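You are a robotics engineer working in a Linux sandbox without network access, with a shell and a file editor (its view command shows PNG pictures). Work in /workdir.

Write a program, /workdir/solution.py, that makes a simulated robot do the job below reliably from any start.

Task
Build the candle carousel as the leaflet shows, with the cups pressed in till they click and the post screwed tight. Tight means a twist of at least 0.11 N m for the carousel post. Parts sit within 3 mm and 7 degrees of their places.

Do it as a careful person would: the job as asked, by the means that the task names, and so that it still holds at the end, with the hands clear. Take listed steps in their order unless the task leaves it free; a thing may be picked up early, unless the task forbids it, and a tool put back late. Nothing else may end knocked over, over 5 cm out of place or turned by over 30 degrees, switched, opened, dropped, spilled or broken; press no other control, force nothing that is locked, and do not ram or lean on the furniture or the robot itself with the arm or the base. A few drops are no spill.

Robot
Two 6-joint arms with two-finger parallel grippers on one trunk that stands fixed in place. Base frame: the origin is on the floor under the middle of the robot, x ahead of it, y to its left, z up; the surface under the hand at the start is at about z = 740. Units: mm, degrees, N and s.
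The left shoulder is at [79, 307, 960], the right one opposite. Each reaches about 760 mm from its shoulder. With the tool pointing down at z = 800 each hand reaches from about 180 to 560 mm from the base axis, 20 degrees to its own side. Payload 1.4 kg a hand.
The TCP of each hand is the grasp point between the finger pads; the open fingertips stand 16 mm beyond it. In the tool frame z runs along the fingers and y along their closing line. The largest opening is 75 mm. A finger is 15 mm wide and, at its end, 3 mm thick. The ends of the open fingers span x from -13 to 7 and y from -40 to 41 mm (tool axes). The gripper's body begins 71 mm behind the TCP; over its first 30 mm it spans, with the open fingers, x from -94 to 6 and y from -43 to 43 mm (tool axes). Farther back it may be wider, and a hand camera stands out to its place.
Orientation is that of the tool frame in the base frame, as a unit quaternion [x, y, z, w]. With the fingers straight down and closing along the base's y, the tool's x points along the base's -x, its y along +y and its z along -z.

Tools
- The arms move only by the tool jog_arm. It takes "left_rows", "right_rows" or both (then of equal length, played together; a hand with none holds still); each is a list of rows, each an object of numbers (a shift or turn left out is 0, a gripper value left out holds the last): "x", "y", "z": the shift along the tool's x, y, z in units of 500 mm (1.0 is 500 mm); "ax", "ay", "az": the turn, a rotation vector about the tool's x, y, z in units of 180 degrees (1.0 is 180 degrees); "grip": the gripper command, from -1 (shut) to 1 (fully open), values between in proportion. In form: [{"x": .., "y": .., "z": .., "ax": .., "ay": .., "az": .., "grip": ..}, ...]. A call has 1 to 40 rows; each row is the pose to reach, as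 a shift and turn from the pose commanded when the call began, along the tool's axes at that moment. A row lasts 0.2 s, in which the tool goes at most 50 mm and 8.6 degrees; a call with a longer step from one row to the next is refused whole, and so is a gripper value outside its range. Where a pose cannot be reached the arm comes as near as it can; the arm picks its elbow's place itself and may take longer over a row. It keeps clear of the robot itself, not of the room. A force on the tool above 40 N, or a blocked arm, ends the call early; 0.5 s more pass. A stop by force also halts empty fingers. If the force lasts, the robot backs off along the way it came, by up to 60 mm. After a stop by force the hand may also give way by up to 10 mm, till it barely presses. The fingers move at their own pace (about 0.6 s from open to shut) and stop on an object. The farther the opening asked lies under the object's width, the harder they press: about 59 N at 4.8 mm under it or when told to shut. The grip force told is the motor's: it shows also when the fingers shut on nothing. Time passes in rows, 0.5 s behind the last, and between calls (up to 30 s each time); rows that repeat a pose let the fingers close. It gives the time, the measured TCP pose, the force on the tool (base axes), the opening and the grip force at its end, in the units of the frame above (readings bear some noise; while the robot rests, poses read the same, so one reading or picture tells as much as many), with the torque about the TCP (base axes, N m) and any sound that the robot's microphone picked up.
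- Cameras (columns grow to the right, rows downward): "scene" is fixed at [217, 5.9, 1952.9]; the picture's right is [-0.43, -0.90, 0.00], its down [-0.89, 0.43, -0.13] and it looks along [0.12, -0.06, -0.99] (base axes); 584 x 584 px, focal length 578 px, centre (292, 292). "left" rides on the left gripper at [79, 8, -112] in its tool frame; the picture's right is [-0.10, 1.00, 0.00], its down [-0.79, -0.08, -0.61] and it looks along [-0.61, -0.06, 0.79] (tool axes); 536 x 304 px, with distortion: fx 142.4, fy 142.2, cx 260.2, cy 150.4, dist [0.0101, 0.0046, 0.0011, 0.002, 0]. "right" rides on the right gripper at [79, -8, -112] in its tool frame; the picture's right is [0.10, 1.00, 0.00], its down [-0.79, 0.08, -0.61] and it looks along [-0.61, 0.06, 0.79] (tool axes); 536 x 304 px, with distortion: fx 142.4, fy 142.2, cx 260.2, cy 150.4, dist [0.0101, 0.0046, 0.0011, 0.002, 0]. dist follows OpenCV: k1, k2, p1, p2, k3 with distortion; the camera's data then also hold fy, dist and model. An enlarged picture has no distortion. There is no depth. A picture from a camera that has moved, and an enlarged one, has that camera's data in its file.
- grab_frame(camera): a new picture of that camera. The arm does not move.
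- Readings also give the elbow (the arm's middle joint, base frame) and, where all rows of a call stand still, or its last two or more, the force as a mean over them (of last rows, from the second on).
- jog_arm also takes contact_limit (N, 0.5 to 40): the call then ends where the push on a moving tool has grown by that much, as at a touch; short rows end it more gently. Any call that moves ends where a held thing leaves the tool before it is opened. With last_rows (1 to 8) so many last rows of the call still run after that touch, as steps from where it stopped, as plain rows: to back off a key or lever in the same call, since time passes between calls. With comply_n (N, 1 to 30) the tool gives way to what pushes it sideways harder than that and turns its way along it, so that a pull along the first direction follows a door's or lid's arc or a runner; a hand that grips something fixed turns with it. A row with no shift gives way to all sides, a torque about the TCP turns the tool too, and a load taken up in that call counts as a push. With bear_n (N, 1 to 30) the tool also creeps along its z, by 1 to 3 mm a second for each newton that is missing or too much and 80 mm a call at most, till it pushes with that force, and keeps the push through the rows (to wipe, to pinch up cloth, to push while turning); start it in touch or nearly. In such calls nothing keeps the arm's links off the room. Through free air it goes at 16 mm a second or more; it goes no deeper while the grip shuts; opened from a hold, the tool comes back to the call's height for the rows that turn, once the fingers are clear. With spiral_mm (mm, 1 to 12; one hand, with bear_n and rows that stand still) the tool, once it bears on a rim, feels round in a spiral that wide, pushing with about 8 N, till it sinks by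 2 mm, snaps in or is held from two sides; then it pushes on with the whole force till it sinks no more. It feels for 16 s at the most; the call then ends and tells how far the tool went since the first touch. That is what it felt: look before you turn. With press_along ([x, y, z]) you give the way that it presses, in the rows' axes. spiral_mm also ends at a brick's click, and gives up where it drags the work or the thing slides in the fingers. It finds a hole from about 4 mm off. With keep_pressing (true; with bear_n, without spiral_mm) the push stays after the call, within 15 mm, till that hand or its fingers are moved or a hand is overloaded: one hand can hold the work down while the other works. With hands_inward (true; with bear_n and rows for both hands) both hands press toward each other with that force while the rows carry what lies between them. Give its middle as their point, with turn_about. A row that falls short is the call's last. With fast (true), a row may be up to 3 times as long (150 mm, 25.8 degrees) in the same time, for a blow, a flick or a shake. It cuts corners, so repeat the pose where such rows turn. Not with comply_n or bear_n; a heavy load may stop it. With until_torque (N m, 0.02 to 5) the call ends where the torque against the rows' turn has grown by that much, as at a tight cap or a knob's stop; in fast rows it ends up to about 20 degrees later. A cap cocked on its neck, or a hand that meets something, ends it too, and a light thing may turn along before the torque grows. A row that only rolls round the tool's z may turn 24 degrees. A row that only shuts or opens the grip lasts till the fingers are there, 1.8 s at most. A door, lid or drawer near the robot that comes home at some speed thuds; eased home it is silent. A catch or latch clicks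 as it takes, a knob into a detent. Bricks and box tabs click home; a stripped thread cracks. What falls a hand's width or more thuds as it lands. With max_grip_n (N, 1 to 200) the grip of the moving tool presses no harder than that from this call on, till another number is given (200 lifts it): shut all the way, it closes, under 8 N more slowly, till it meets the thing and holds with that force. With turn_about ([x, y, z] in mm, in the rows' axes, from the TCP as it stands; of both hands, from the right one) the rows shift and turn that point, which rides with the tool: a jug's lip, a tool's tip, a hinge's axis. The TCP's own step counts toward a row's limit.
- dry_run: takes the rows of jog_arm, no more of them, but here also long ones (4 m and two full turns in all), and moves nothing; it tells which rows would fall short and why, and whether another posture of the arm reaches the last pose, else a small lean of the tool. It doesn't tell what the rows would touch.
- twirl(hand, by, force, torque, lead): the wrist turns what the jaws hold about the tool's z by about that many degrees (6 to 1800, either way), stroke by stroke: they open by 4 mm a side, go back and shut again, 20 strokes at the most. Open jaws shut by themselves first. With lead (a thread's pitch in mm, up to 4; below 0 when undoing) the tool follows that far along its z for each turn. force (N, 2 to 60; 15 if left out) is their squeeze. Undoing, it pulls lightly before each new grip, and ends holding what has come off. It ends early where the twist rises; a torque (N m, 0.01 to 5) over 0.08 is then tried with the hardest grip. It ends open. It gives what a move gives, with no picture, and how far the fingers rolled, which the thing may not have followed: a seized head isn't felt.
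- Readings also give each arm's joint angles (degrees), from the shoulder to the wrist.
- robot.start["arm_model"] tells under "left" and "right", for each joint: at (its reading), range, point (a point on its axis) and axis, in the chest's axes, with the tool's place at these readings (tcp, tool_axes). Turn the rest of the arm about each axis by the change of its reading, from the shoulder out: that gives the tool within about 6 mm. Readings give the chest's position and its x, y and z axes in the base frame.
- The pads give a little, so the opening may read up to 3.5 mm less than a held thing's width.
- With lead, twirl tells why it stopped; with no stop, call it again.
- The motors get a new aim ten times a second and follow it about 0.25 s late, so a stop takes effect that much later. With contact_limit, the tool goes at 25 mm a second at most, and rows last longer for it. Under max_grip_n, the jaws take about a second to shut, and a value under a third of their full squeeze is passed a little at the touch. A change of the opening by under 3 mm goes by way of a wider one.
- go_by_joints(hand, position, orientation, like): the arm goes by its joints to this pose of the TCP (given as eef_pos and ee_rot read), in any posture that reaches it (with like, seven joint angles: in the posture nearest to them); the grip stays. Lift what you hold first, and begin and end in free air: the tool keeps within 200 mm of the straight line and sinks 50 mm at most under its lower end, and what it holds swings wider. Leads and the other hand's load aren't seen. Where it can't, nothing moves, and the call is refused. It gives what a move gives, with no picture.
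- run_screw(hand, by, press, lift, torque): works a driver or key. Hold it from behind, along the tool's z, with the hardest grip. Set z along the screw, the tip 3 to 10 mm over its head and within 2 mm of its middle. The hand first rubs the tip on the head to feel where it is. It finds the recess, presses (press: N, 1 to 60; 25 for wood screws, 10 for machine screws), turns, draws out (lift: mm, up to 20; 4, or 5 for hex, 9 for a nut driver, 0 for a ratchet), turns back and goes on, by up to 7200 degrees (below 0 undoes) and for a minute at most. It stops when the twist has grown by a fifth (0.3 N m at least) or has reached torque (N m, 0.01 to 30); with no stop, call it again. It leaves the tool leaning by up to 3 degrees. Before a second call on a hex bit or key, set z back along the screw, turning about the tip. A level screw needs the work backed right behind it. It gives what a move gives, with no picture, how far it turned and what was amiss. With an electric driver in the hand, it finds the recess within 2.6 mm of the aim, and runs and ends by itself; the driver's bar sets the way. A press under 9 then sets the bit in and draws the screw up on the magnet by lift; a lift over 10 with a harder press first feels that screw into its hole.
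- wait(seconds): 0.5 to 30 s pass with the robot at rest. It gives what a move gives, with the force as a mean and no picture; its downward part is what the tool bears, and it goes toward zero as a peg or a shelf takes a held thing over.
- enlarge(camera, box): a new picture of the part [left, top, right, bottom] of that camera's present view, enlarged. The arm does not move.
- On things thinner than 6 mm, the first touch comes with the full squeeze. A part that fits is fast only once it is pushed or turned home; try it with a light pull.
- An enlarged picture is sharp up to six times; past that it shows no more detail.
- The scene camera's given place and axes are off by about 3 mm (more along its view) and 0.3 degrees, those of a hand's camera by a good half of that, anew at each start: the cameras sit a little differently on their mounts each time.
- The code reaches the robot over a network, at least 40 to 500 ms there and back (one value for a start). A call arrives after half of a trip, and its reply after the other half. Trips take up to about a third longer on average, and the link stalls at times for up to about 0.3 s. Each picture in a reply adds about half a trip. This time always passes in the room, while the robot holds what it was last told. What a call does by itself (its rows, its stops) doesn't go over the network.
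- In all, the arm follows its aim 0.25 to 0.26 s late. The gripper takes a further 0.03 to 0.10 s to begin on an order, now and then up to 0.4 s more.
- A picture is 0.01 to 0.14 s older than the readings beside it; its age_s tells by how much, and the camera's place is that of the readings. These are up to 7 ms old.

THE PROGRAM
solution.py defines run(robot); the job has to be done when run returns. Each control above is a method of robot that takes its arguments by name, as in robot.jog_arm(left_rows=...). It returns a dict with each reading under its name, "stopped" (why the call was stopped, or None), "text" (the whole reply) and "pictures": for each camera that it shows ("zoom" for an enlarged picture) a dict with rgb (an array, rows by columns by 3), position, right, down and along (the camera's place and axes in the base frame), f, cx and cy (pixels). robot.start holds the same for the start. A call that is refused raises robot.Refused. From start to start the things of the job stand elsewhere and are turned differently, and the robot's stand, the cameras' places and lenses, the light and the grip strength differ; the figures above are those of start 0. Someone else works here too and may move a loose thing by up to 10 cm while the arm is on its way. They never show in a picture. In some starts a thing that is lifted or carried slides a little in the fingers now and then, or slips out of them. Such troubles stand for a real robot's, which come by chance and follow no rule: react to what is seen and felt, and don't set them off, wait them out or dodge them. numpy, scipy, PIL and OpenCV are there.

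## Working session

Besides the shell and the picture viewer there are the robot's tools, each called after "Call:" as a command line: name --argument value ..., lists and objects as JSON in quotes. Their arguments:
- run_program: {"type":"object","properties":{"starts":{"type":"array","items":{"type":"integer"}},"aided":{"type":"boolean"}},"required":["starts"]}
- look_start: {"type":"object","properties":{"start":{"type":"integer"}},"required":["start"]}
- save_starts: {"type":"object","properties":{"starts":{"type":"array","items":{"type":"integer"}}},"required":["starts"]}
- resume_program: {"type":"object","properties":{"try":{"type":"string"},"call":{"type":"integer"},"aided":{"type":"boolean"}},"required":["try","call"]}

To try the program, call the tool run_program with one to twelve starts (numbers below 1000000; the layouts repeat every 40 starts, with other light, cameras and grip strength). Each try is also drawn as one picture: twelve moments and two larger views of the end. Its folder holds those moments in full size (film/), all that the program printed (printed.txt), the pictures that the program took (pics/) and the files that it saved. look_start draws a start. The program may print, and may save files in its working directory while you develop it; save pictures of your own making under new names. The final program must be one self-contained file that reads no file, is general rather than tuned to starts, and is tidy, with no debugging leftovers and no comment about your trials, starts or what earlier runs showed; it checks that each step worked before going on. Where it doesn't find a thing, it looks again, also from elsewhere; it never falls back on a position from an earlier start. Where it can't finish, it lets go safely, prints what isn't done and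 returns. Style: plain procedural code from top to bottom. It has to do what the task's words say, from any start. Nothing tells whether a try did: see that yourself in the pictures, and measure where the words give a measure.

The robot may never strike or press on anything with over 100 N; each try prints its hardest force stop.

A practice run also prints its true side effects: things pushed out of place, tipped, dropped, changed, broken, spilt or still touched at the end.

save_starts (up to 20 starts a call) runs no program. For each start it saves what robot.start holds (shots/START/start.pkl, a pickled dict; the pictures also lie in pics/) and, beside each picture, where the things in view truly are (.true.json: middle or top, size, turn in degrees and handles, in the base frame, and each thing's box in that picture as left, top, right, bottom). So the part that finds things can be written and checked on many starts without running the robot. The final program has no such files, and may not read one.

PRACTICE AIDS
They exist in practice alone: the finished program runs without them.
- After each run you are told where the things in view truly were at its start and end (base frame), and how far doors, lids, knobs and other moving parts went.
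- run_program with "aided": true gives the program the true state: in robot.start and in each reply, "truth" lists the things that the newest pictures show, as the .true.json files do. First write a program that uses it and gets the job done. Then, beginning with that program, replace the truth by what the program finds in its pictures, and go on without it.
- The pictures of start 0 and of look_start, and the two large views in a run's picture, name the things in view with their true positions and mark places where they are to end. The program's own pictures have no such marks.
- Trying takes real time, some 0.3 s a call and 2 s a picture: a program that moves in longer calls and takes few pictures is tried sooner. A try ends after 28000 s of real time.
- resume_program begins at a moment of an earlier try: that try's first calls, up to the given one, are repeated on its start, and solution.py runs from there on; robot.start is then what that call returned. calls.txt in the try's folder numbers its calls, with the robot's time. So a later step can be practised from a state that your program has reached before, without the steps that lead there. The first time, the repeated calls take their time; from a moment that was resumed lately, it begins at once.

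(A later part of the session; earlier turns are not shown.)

```bash
cd /workdir && wc -l src/*.py && cat build.sh && cat src/1_geometry.py src/2_models.py
```

```text
  132 src/1_geometry.py
  153 src/2_models.py
  270 src/3_vision.py
  300 src/4_arm.py
  283 src/5_survey.py
  322 src/6_plan.py
  415 src/7_hands.py
  153 src/8_job.py
 2028 total
#!/bin/bash
# build.sh [dev [experiment.py]]
cd /workdir
if [ "$1" = dev ]; then cat src/[0-9]*.py dev.py ${2:+ex.py $2} > solution.py; else cat src/[0-9]*.py | grep -v "# DEV$" > solution.py; fi
python -m py_compile solution.py && wc -l solution.py
"""Build the candle carousel: post, four cups, four candles, hub and six vanes.

Poses are 4x4 matrices in the base frame; units are mm, degrees and N.
"""
import cv2
import numpy as np
from numpy.linalg import inv, norm
from scipy.optimize import least_squares
from scipy.sparse.csgraph import dijkstra
from scipy.spatial import ConvexHull
from scipy.spatial.transform import Rotation

TABLE = 740.0
HANDS = ("left", "right")
SIDE = {"left": 1.0, "right": -1.0}
X, Y, Z = 0, 1, 2

state = {}      # the robot, its last readings and what is known about each arm
things = []     # everything found on the table
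dice = np.random.default_rng(0)


class Trouble(Exception):
    """A step did not work out."""


# ---------------------------------------------------------------- geometry

def shift(x=0.0, y=0.0, z=0.0):
    xyz = np.stack(np.broadcast_arrays(x, y, z), -1)
    pose = np.tile(np.eye(4), xyz.shape[:-1] + (1, 1))
    pose[..., :3, 3] = xyz
    return pose


def turn(axis, degrees):
    angle = np.radians(degrees)
    i, j = (axis + 1) % 3, (axis + 2) % 3
    pose = np.tile(np.eye(4), np.shape(angle) + (1, 1))
    pose[..., i, i] = pose[..., j, j] = np.cos(angle)
    pose[..., j, i] = np.sin(angle)
    pose[..., i, j] = -np.sin(angle)
    return pose


def pose_of(rotation, position):
    pose = shift(*position)
    pose[:3, :3] = rotation
    return pose


def put(pose, points):
    """The points of a frame, seen from the frame in which its pose is given."""
    return np.asarray(points) @ np.swapaxes(pose[..., :3, :3], -1, -2) + pose[..., None, :3, 3]


def as_step(pose):
    """A pose as shift and rotation vector."""
    return np.r_[pose[:3, 3], Rotation.from_matrix(pose[:3, :3]).as_rotvec(degrees=True)]


def from_step(step):
    return pose_of(Rotation.from_rotvec(step[3:], degrees=True).as_matrix(), step[:3])


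def yaw_of(pose):
    return np.degrees(np.arctan2(pose[..., 1, 0], pose[..., 0, 0]))


def tilt_of(pose):
    return np.degrees(np.arccos(np.clip(pose[..., 2, 2], -1, 1)))


def wrap(degrees, period=360.0):
    return (degrees + period / 2) % period - period / 2


def grid(*axes):
    """All combinations of the given values, as one flat array for each."""
    return [a.ravel() for a in np.meshgrid(*axes, indexing="ij")]


# ---------------------------------------------------------------- kinematics

JOINT_LOW = np.array([-148.0, -88, 2, -88, 2, -118])
JOINT_HIGH = np.array([173.0, 118, 175, 88, 178, 118])
UPPER_ARM, FOREARM, ELBOW_OFFSET, WRIST = 264.0, 245.0, 60.0, 74.0
FLANGE = shift(166.3, 0, -44) @ turn(Y, 90)


def arm_root(hand):
    return shift(60, 300 * SIDE[hand], 960) @ shift(*state[hand]["root"])


def links(hand, joints):
    """The frames of upper arm, forearm, wrist and tool."""
    s = SIDE[hand]
    q = np.moveaxis(np.asarray(joints, float), -1, 0)
    upper = arm_root(hand) @ turn(Z, -s * q[0]) @ shift(20) @ turn(Y, q[1])
    fore = upper @ shift(z=UPPER_ARM) @ turn(Y, q[2] - 90)
    wrist = fore @ shift(FOREARM, 0, ELBOW_OFFSET) @ turn(Y, q[3])
    tool = wrist @ shift(WRIST) @ turn(Z, s * (q[4] - 90)) @ turn(X, -s * q[5]) @ FLANGE
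    return upper, fore, wrist, tool


def pointing(azimuth, lean):
    """The tool turned this way about the vertical, its fingers leaning forward from straight down."""
    return turn(Z, azimuth) @ turn(Y, 180 - lean)


def tool_at(hand, joints):
    return links(hand, joints)[3]


def joints_for(hand, tool):
    """Joint angles for tool poses; NaN where the arm is too short."""
    s = SIDE[hand]
    centre = inv(arm_root(hand)) @ tool @ inv(FLANGE)
    bearing = np.degrees(np.arctan2(centre[..., 1, 3], centre[..., 0, 3]))
    m = turn(Z, -bearing) @ centre
    pitch = np.arctan2(-m[..., 2, 0], m[..., 0, 0])
    out = m[..., 0, 3] - 20 - WRIST * np.cos(pitch)
    up = m[..., 2, 3] + WRIST * np.sin(pitch)
    fore = np.hypot(FOREARM, ELBOW_OFFSET)
    cosine = (out ** 2 + up ** 2 - UPPER_ARM ** 2 - fore ** 2) / (2 * UPPER_ARM * fore)
    bend = np.arccos(np.where(abs(cosine) < 1, cosine, np.nan))
    shoulder = np.arctan2(out, up) - np.arctan2(fore * np.sin(bend), UPPER_ARM + fore * np.cos(bend))
    elbow = bend + np.arctan2(ELBOW_OFFSET, FOREARM)
    swing = np.arcsin(np.clip(m[..., 1, 0], -1, 1))
    roll = np.arctan2(-m[..., 1, 2], m[..., 1, 1])
    return np.degrees(np.stack([-s * np.radians(bearing), shoulder, elbow, pitch - shoulder - elbow + np.pi / 2,
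                                np.pi / 2 + s * swing, -s * roll], -1))


# ---------------------------------------------------------------- shapes of the things

def ring(radius, z=0.0, count=24):
    angle = np.arange(count) * 2 * np.pi / count
    return np.c_[radius * np.cos(angle), radius * np.sin(angle), np.full(count, z)]


def lathe(*profile, count=24):
    return np.vstack([ring(radius, z, count) for radius, z in profile])


def oblong(half_x, half_y, z=0.0):
    return np.array([[half_x, half_y, z], [-half_x, half_y, z], [-half_x, -half_y, z], [half_x, -half_y, z]], float)


def slab(xs, ys, zs):
    return np.column_stack(grid(xs, ys, zs)).astype(float)


def make_model(solids, holes=(), step=1.2):
    """A shape of convex solids (corners, colour) and holes in the first one, with points sampled along all edges.

    A hole is its outline on top and, if it is chamfered, the outline below the chamfer.
    """
    edges, planes = [], []
    for number, (corners, _) in enumerate(solids):
        hull = ConvexHull(corners)
        planes.append(np.unique(hull.equations.round(5), axis=0))
        for face, (vertices, neighbours) in enumerate(zip(hull.simplices, hull.neighbors)):
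            for k, other in enumerate(neighbours):
                first, second = hull.equations[[face, other], :3]
                if other > face and first @ second < 0.99999:
                    edges.append(np.r_[corners[np.delete(vertices, k)].ravel(), first, second, number])
    for hole in holes:
        for outline in hole:
            for start, end, top in zip(outline, np.roll(outline, -1, 0), hole[0]):
                facing = np.array([0, 0, 1.0]) if np.all(start == top) else np.cross(top - start, end - start)
                edges.append(np.r_[start, end, np.tile(facing / norm(facing), 2), -1])
    edges = np.array(edges)
    length = norm(edges[:, 3:6] - edges[:, :3], axis=1)
    count = np.maximum(1, np.round(length / step)).astype(int)
    where = np.concatenate([(np.arange(n) + 0.5) / n for n in count])[:, None]
    each = np.repeat(edges, count, 0)
    span = each[:, 3:6] - each[:, :3]
    corners = np.vstack([solid[0] for solid in solids])
    middle = (corners.min(0) + corners.max(0)) / 2
    return dict(solids=solids, holes=holes, planes=planes, corners=corners, middle=middle,
                radius=norm(corners - middle, axis=1).max(), point=each[:, :3] + where * span,
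                along=span / norm(span, axis=1, keepdims=True), first=each[:, 6:9], second=each[:, 9:12],
                solid=each[:, 12].astype(int), length=np.repeat(length / count, count))


def vane_solids():
    """Block, peg and pitched blade; the origin is under the block, x runs along the blade."""
    block = np.vstack([oblong(7.35, 5.35, z) for z in (0, 18)]
                      + [oblong(a, b, z) for z in (0.65, 17.35) for a, b in ((8, 5.35), (7.35, 6))])
    peg = np.vstack([oblong(6, 3.5), oblong(6, 3.5, -10.5), oblong(4.8, 2.3, -12)])
    arc = np.radians([0, 22, 44, 66, 88, 105])
    half = np.vstack([[8, 5.2], np.c_[60 + 12 * np.cos(arc), 6.4 + 12 * np.sin(arc)]])
    blade = [(x, side * y, z) for x, y in half for side in (-1, 1) for z in (-1.2, 1.2)]
    return [(block, "wood"), (peg, "wood"), (put(BLADE, blade), "white")]


def finger_solids(opening):
    """The two fingers in the tool frame, each as a tip and a root."""
    tip = slab((-6, 4.7), (0.25, 2.5), [16]), slab((-8, 6.3), (0.25, 3), [14])
    middle = slab((-29, 6.3), (0.7, 7.4), [-12])
    root = slab((-75, 6.2), (2.3, 26), [-55])
    return [(np.vstack(part) * [1, side, 1] + [0, side * opening / 2, 0], "dark")
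            for part in ((*tip, middle), (middle, root)) for side in (-1, 1)]


def holes_at(seats, *outlines):
    return [[put(seat, outline) for outline in outlines] for seat in seats]


def moved(solids, pose):
    return [(put(pose, corners), colour) for corners, colour in solids]


BLADE = shift(z=11) @ turn(X, 35)
BASE_HEIGHT = 20.0
CUP_HOLES = turn(Z, 90.0 * np.arange(4)) @ shift(62.2)
SOCKETS = turn(Z, 60.0 * np.arange(6)) @ shift(32)
DROOP = shift(0.7, 0, 0.3) @ turn(Y, 5)      # how a vane hangs in its socket
RACKED_CANDLES = shift(40.0 * np.arange(4) - 90, 0, 8)
RACKED_POST = shift(85, 0, 8)

CANDLE = [(lathe((6.25, 0), (6.25, 65), (1.5, 74)), "red")]
POST = [(lathe((10, 14.5), (10, 159), (8, 161)), "wood"), (lathe((12.3, 0), (13, 0.7), (13, 12.5), (11, 14.5)), "brass"),
        (lathe((3, 161), (3, 193), (2, 194), count=12), "steel")]
CANDLE_RACK = [(slab((-114.6, 114.6), (-29.8, 29.8), (0, 27.6)), "wood")]
RACK_HOLES = holes_at(RACKED_CANDLES, ring(8.1, 19.6)) + holes_at([RACKED_POST], ring(14.8, 19.6))
MODELS = {
    "base": make_model([(lathe((90, -BASE_HEIGHT), (90, -0.7), (89.3, 0), count=96), "brown"),
                        (lathe((3.7, 0), (3.7, 11.5), (3, 12.3), count=16), "steel")],
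                       holes_at(CUP_HOLES, ring(9.45), ring(8.28, -1.3)), 2.0),
    "post": make_model(POST, step=2.5),
    "cup": make_model([(lathe((10.41, 0), (10.41, 15.45), (9.9, 15.95), count=36), "brass"),
                       (lathe((17.9, 0), (17.9, -0.8), (10.3, -6), count=48), "brass"),
                       (lathe((7.9, -6), (7.9, -11), (7, -12)), "brass")], [[ring(8.23, 15.95), ring(6.77, 14.1)]]),
    "candle": make_model(CANDLE),
    "hub": make_model([(lathe((44, -17), (44, 0), count=48), "brown"), (lathe((11, 0), (11, 24), (8, 27)), "brown")],
                      holes_at(SOCKETS, oblong(7.45, 4.95), oblong(6.2, 3.65, -1.3))),
    "vane": make_model(vane_solids()),
    "candle rack": make_model(CANDLE_RACK, RACK_HOLES, 3),
    "full rack": make_model(CANDLE_RACK + moved(POST, RACKED_POST)
                            + [solid for seat in RACKED_CANDLES for solid in moved(CANDLE, seat)], RACK_HOLES, 3),
    "vane rack": make_model([(slab((-149.6, 149.6), (-19.8, 19.8), (0, 25.6)), "wood")],
                            holes_at(shift(50.0 * np.arange(6) - 125, 0, 25.6), oblong(4.2, 6.6)), 3),
    "leaflet": make_model([(np.vstack([slab((0, 300), (-215, 215), [0]), slab((150, 160), (-215, 215), [265])]),
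                            "white")], step=8),
}


def add_thing(kind, pose, on=None):
    """A thing is done when it sits in its seat, and fast when it is screwed or clicked in."""
    things.append(dict(kind=kind, pose=pose, on=on, seat=None, done=False, fast=False, unsure=False,
                       moves=0, failures=0, views=[]))
    return things[-1]


def all_of(kind):
    return [thing for thing in things if thing["kind"] == kind]


def with_riders(thing):
    """A thing and all that it carries."""
    return [thing] + [rider for other in things if other["on"] is thing for rider in with_riders(other)]


def relocate(thing, pose):
    change = pose @ inv(thing["pose"])
    for rider in with_riders(thing):
        rider["pose"] = change @ rider["pose"]


def root_of(thing):
    return root_of(thing["on"]) if thing["on"] else thing


def middle_of(thing):
    return put(thing["pose"], [MODELS[thing["kind"]]["middle"]])[0]


def others(*left_out):
    return [thing for thing in things if not any(thing is one for one in left_out)]


def apart_from(thing):
    return others(*with_riders(thing)) if thing else things
```

```bash
cd /workdir && cat src/3_vision.py
```

```text
# ---------------------------------------------------------------- pictures

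# Log red/green, log blue/green and log brightness, each against the table's.
COLOURS = {"table": (0.0, 0.0, -0.1), "dark": (0.19, -0.2, -0.6), "white": (0.21, -0.27, 0.35),
           "wood": (0.34, -0.5, 0.3), "brown": (0.44, -0.44, -0.15), "brass": (0.43, -1.05, -0.1),
           "red": (1.05, -0.12, -0.3)}
GREY = np.array([0.18, -0.19])
GRIPPER_BODY = [slab((-94, 6), (-62, 62), (-101, -55)), lathe((32, -160), (32, -101)) - [44, 0, 0]]


def colour_shares(camera, rgb):
    """For each pixel, how likely it is to show each of the colours."""
    log = np.log(cv2.GaussianBlur(rgb.astype(np.float32), (0, 0), 0.8) + 6)
    tone = np.dstack([log[..., 0] - log[..., 1], log[..., 2] - log[..., 1], log.mean(2)])
    blue = tone[..., 1] - tone[..., 0] > 0.22
    if blue.mean() > 0.1 or ("table tone", camera) not in state:
        state["table tone", camera] = np.median(tone[blue], 0)
    tone -= state["table tone", camera]
    likelihood = {"steel": 0.0}
    for colour, (red, blue, light) in COLOURS.items():
        way = np.array([red, blue]) - GREY
        strength = norm(way)
        way /= strength
        spread = 0.03 + 0.2 * strength, 0.025 + 0.06 * strength, 0.45
        a, b = tone[..., 0] - red, tone[..., 1] - blue
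        distance = ((a * way[0] + b * way[1]) / spread[0]) ** 2 + ((b * way[0] - a * way[1]) / spread[1]) ** 2
        distance += ((tone[..., 2] - light) / spread[2]) ** 2
        likelihood[colour] = (1 + distance / 8) ** -5.5 / np.prod(spread)
    total = sum(likelihood.values())
    shares = {colour: (value / total).astype(np.float32) for colour, value in likelihood.items()}
    shares["steel"] = shares["dark"] + shares["white"]
    return shares


def camera_pose(raw):
    axes = Rotation.from_matrix(np.column_stack([raw["right"], raw["down"], raw["along"]]))
    return pose_of(axes.as_matrix(), raw["position"])


def project(picture, points):
    seen = put(inv(picture["eye"]), points)
    return seen[..., :2] / np.maximum(seen[..., 2:], 5.0) * picture["f"] + picture["centre"]


def on_level(picture, pixel, height):
    """Where the ray through a pixel meets a level plane."""
    ray = picture["eye"][:3, :3] @ np.r_[(pixel - picture["centre"]) / picture["f"], 1]
    return picture["eye"][:3, 3] + ray * (height - picture["eye"][2, 3]) / min(ray[2], -0.02)


def pixel_size(picture, point):
    return max(put(inv(picture["eye"]), [point])[0, 2], 20.0) / picture["f"]


def fill(canvas, pixels, value):
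    outline = cv2.convexHull(np.round(np.clip(pixels - 0.5, -4000, 4000) * 8).astype(np.int32))
    cv2.fillConvexPoly(canvas, outline, value, cv2.LINE_8, 3)


def develop(camera, raw):
    """Prepare an enlarged picture: the camera's true pose, the colours and what the hand hides."""
    picture = dict(eye=camera_pose(raw), f=raw["f"], centre=np.array([raw["cx"], raw["cy"]]), fingers=[],
                   shares=colour_shares(camera, raw["rgb"]), hidden=np.zeros(raw["rgb"].shape[:2], np.uint8),
                   lab=cv2.GaussianBlur(cv2.cvtColor(raw["rgb"].astype(np.float32) / 255, cv2.COLOR_RGB2Lab),
                                        (0, 0), 0.8))
    if camera in HANDS:
        arm = state[camera]
        picture["joints"] = joints_for(camera, shift(*arm["root"]) @ picture["eye"] @ inv(arm["told mount"]))
        picture["tool"] = tool_at(camera, picture["joints"] + arm["offsets"])
        picture["eye"] = picture["tool"] @ arm["mount"]
        for corners in [solid[0] for solid in finger_solids(opening_of(camera))] + GRIPPER_BODY:
            corners = put(picture["tool"], corners)
            picture["fingers"].append(ConvexHull(corners).equations)
            fill(picture["hidden"], project(picture, corners), 1)
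    shelf = SHELF["point"][SHELF["solid"] == 0]
    shelf = shelf[put(inv(picture["eye"]), shelf)[:, 2] > 20]
    if len(shelf):
        fill(picture["hidden"], project(picture, shelf), 1)
    return picture


def snap(camera, points, margin=8.0):
    """An enlarged picture that takes in the given points."""
    native = state["robot"].start["pictures"][camera]
    eye = tool_of(camera) @ state[camera]["mount"] if camera in HANDS else camera_pose(native)
    view = dict(eye=eye, f=native["f"], centre=np.array([native["cx"], native["cy"]]))
    size = np.array(native["rgb"].shape[1::-1], float)
    pixels = np.clip(project(view, points), 0, size)
    half = np.ptp(pixels, axis=0) / 2 + margin / pixel_size(view, np.mean(points, 0))
    half = size / 2 * np.clip(np.max(2 * half / size), 1 / 6, 0.8)
    middle = np.clip((pixels.min(0) + pixels.max(0)) / 2, half, size - half)
    box = [round(float(value), 1) for value in (*(middle - half), *(middle + half))]
    return develop(camera, state["robot"].enlarge(camera=camera, box=box)["pictures"]["zoom"])


# ---------------------------------------------------------------- fitting a model to the edges in a picture

def behind(planes, eye, points, grow):
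    """Which points a convex solid, grown a little, hides from the eye."""
    height = points @ planes[:, :3].T + planes[:, 3] - grow
    rate = (eye - points) @ planes[:, :3].T
    cross = -height / np.where(abs(rate) < 1e-9, 1e-9, rate)
    return np.min(np.where(rate >= 0, cross, 1), 1) > np.max(np.where(rate < 0, cross, 0), 1) + 1e-4


def visible_edges(model, pose, picture, around):
    """The model's edge points that the picture shows, which of them are outline, and the outline's share in view."""
    eye = picture["eye"][:3, 3]
    own_eye = put(inv(pose), [eye])[0]
    front = [np.sum((own_eye - model["point"]) * model[face], 1) > 0 for face in ("first", "second")]
    outline = front[0] != front[1]
    crease = (np.sum(model["first"] * model["second"], 1) < 0.8) | (model["solid"] < 0)
    index = np.flatnonzero(outline | front[0] & crease)
    for number, planes in enumerate(model["planes"]):
        own = np.maximum(model["solid"][index], 0) == number
        index = index[own | ~behind(planes, own_eye, model["point"][index], -0.05)]
    whole = outline[index].sum()
    pixels = project(picture, put(pose, model["point"][index]))
    index = index[np.all((pixels > 3) & (pixels < np.array(picture["hidden"].shape[::-1]) - 3), 1)]
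    for planes in picture["fingers"]:
        index = index[~behind(planes, eye, put(pose, model["point"][index]), 1.0)]
    ray = put(pose, [model["middle"]])[0] - eye
    for thing in around:
        other, way = MODELS[thing["kind"]], middle_of(thing) - eye
        if norm(way - ray * np.clip(way @ ray / (ray @ ray), 0, 1)) < other["radius"] + model["radius"]:
            into = inv(thing["pose"])
            for planes in other["planes"]:
                index = index[~behind(planes, put(into, [eye])[0], put(into @ pose, model["point"][index]), 0.5)]
    return index, outline[index], outline[index].sum() / max(whole, 1)


def find_edges(model, pose, picture, index, outline, reach):
    """Look across each edge point for the picture's edge: how far off it lies (mm), and how clear it is."""
    points = put(pose, model["point"][index])
    sight = points - picture["eye"][:3, 3]
    across = np.cross(model["along"][index] @ pose[:3, :3].T, sight)
    across /= norm(across, axis=1, keepdims=True) + 1e-9
    outward = (model["first"] + model["second"])[index] @ pose[:3, :3].T
    across *= np.where(np.sum(across * outward, 1) < 0, -1, 1)[:, None]
    pixels = project(picture, points)
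    normal = project(picture, points + model["along"][index] @ pose[:3, :3].T * 0.01) - pixels
    normal = normal[:, ::-1] * [1, -1] / (norm(normal, axis=1, keepdims=True) + 1e-12)
    per_mm = np.sum((project(picture, points + across * 0.01) - pixels) * normal, 1) * 100
    normal *= np.sign(per_mm)[:, None]
    steps = np.arange(-np.ceil(reach) - 2, np.ceil(reach) + 2.1, 0.5)
    lines = (pixels[:, None] + normal[:, None] * steps[:, None] - 0.5).astype(np.float32)

    def sample(image):
        return cv2.remap(image, lines, None, cv2.INTER_LINEAR, borderMode=cv2.BORDER_REPLICATE)

    lab = sample(picture["lab"])
    slope = norm(lab[:, 2:] - lab[:, :-2], axis=2)
    before, here, after = slope[:, 2:-4], slope[:, 3:-3], slope[:, 4:-2]
    clear = np.minimum(here / 6, 1) * (here >= before) * (here >= after)
    colours = np.array([colour for _, colour in model["solids"]])[model["solid"][index]]
    for colour in set(colours):
        own, rows = sample(picture["shares"][colour]), outline & (colours == colour)
        clear[rows] *= np.minimum((0.2 + own[rows, :-8]) * (1.4 - own[rows, 8:]), 1)
    hole = model["solid"][index] < 0
    inward = np.sum(across * (model["along"][index] @ turn(Z, 90)[:3, :3].T @ pose[:3, :3].T), 1)
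    darker = (lab[:, :-8, 0] - lab[:, 8:, 0]) * np.sign(inward)[:, None]
    clear[hole] *= np.clip(darker[hole] / 8, 0, 1)
    best = np.argmax(clear * np.exp(-(steps[4:-4] / reach) ** 2), 1)
    before, here, after, clear = (a[np.arange(len(best)), best] for a in (before, here, after, clear))
    offset = steps[4:-4][best] + np.clip(0.25 * (before - after) / np.minimum(before - 2 * here + after, -1e-6), -1, 1)
    return points, across, offset / np.maximum(abs(per_mm), 1e-6), clear


def fit(model, guess, picture, spread, reach, around=(), axes=None, prior=None):
    """Move a model onto its edges in the picture, from up to reach mm off; gives its pose and a quality of 0 to 1.

    The spread tells how far it may shift along and turn about the given axes, away from the prior pose.
    """
    prior = guess if prior is None else prior
    middle = put(guess, [model["middle"]])[0]
    axes = shift(*middle) if axes is None else axes
    pixel = pixel_size(picture, middle)
    lever = np.eye(6)
    lever[:3, 3:] = np.radians(np.cross(axes[:3, 3] - guess[:3, 3], np.eye(3)))
    to_axes = np.kron(np.eye(2), axes[:3, :3].T) @ lever / np.array(spread, float)[:, None]
    firm = to_axes.T @ to_axes
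    pose, quality = guess, 0.0
    for search in np.r_[np.geomspace(max(reach / pixel, 2.5), 2.5, 6), 2.0, 2.0]:
        index, outline, share = visible_edges(model, pose, picture, around)
        if outline.sum() < 8:
            return pose, 0.0
        points, across, offset, clear = find_edges(model, pose, picture, index, outline, search)
        jacobian = np.c_[across, np.radians(np.cross(points - pose[:3, 3], across))]
        back = np.r_[prior[:3, 3] - pose[:3, 3], as_step(prior @ inv(pose))[3:]]
        noise = np.hypot(0.15, 0.2 * search * pixel)
        trust = clear * model["length"][index] / 4 * np.where(outline | (model["solid"][index] < 0), 1, 0.3)
        step = np.zeros(6)
        for width in (3, 2, 1.5, 1.5):
            weight = trust / noise ** 2 / (1 + ((offset - jacobian @ step) / (width * noise)) ** 2) ** 2
            step = np.linalg.solve(jacobian.T @ (jacobian * weight[:, None]) + firm,
                                   jacobian.T @ (weight * offset) + firm @ back)
        pose = pose_of(from_step(step)[:3, :3] @ pose[:3, :3], pose[:3, 3] + step[:3])
        hit = np.minimum(clear * 3, 1) * (abs(offset - jacobian @ step) < max(0.9 * pixel, 0.45))
        counted = model["length"][index] * (outline | (model["solid"][index] < 0))
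        quality = hit @ counted / counted.sum() * min(1.0, share / 0.25)
    return pose, quality


# ---------------------------------------------------------------- searching a picture for a shape

def match(model, poses, picture, reach, around=()):
    """Slide each of the poses level by up to reach mm, to where its colours fit best; best poses first."""
    middles = put(poses, [model["middle"]])[:, 0]
    pixel = pixel_size(picture, middles.mean(0))
    shrink = max(1.0, model["radius"] / pixel / 28)
    corners = project(picture, put(poses, model["corners"])) / shrink
    border = int(np.ceil(reach / pixel / shrink))
    low = np.floor(corners.min((0, 1))) - 3
    size = (np.ceil(corners.max((0, 1))) + 3 - low).astype(int)
    if size.max() > 400:
        return []
    warp = np.c_[np.eye(2) / shrink, border - low + 0.5 / shrink - 0.5]
    hidden = picture["hidden"].copy()
    colours = sorted({colour for _, colour in model["solids"]})
    for thing in around:
        for points, colour in MODELS[thing["kind"]]["solids"]:
            if colour in colours and thing["kind"] != "leaflet":
                fill(hidden, project(picture, put(thing["pose"], points)), 1)

    def window(image):
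        image = cv2.GaussianBlur(image * (1 - hidden), (0, 0), 0.4 * shrink)
        return cv2.warpAffine(image, warp, tuple(size + 2 * border))

    shares = picture["shares"]
    own = sum(shares[colour] for colour in colours if colour != "steel")
    gains = [window(shares[colour] - 0.3 - 0.7 * shares["table"]) for colour in colours] + [window(-0.7 * own)]
    gains += [window(0.3 - own)] if len(model["holes"]) else []
    ends = np.cumsum([len(points) for points, _ in model["solids"]])[:-1]
    found = []
    for pose, middle, pixels in zip(poses, middles, corners - low):
        labels = np.zeros(size[::-1], np.uint8)
        depths = [norm(put(pose, points).mean(0) - picture["eye"][:3, 3]) for points, _ in model["solids"]]
        pieces = np.split(pixels, ends)
        for k in np.argsort(depths)[::-1]:
            fill(labels, pieces[k], 1 + colours.index(model["solids"][k][1]))
        labels[(cv2.dilate(labels, np.ones((5, 5))) > 0) & (labels == 0)] = len(colours) + 1
        if pose[:3, 2] @ (picture["eye"][:3, 3] - middle) > 0:
            for hole in model["holes"]:
                fill(labels, project(picture, put(pose, hole[-1])) / shrink - low, len(colours) + 2)
        score = sum(cv2.matchTemplate(gain, (labels == 1 + k).astype(np.float32), cv2.TM_CCORR)
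                    for k, gain in enumerate(gains))
        _, best, _, place = cv2.minMaxLoc(score)
        pixel_found = project(picture, [middle])[0] + (np.array(place) - border) * shrink
        found.append((best, shift(*(on_level(picture, pixel_found, middle[2]) - middle)) @ pose))
    return [pose for _, pose in sorted(found, key=lambda entry: -entry[0])]


def patches(picture, colour, height, least_area):
    """The patches of one colour on the table that no known thing explains, as pixel count and place."""
    hidden = picture["hidden"].copy()
    for thing in things:
        for points, _ in MODELS[thing["kind"]]["solids"]:
            fill(hidden, project(picture, put(thing["pose"], points)), 1)
    mask = (picture["shares"][colour] > 0.5) & (cv2.dilate(hidden, np.ones((5, 5))) == 0)
    mask = cv2.morphologyEx(mask.astype(np.uint8), cv2.MORPH_OPEN, np.ones((3, 3)))
    _, _, stats, centres = cv2.connectedComponentsWithStats(mask)
    found = []
    for pixels, centre in zip(stats[1:, cv2.CC_STAT_AREA], centres[1:]):
        place = on_level(picture, centre + 0.5, TABLE + height)
        on_table = np.all((place[:2] > state["table"][0]) & (place[:2] < state["table"][1]))
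        if on_table and pixels * pixel_size(picture, place) ** 2 > least_area:
            found.append((pixels, place))
    return found
```

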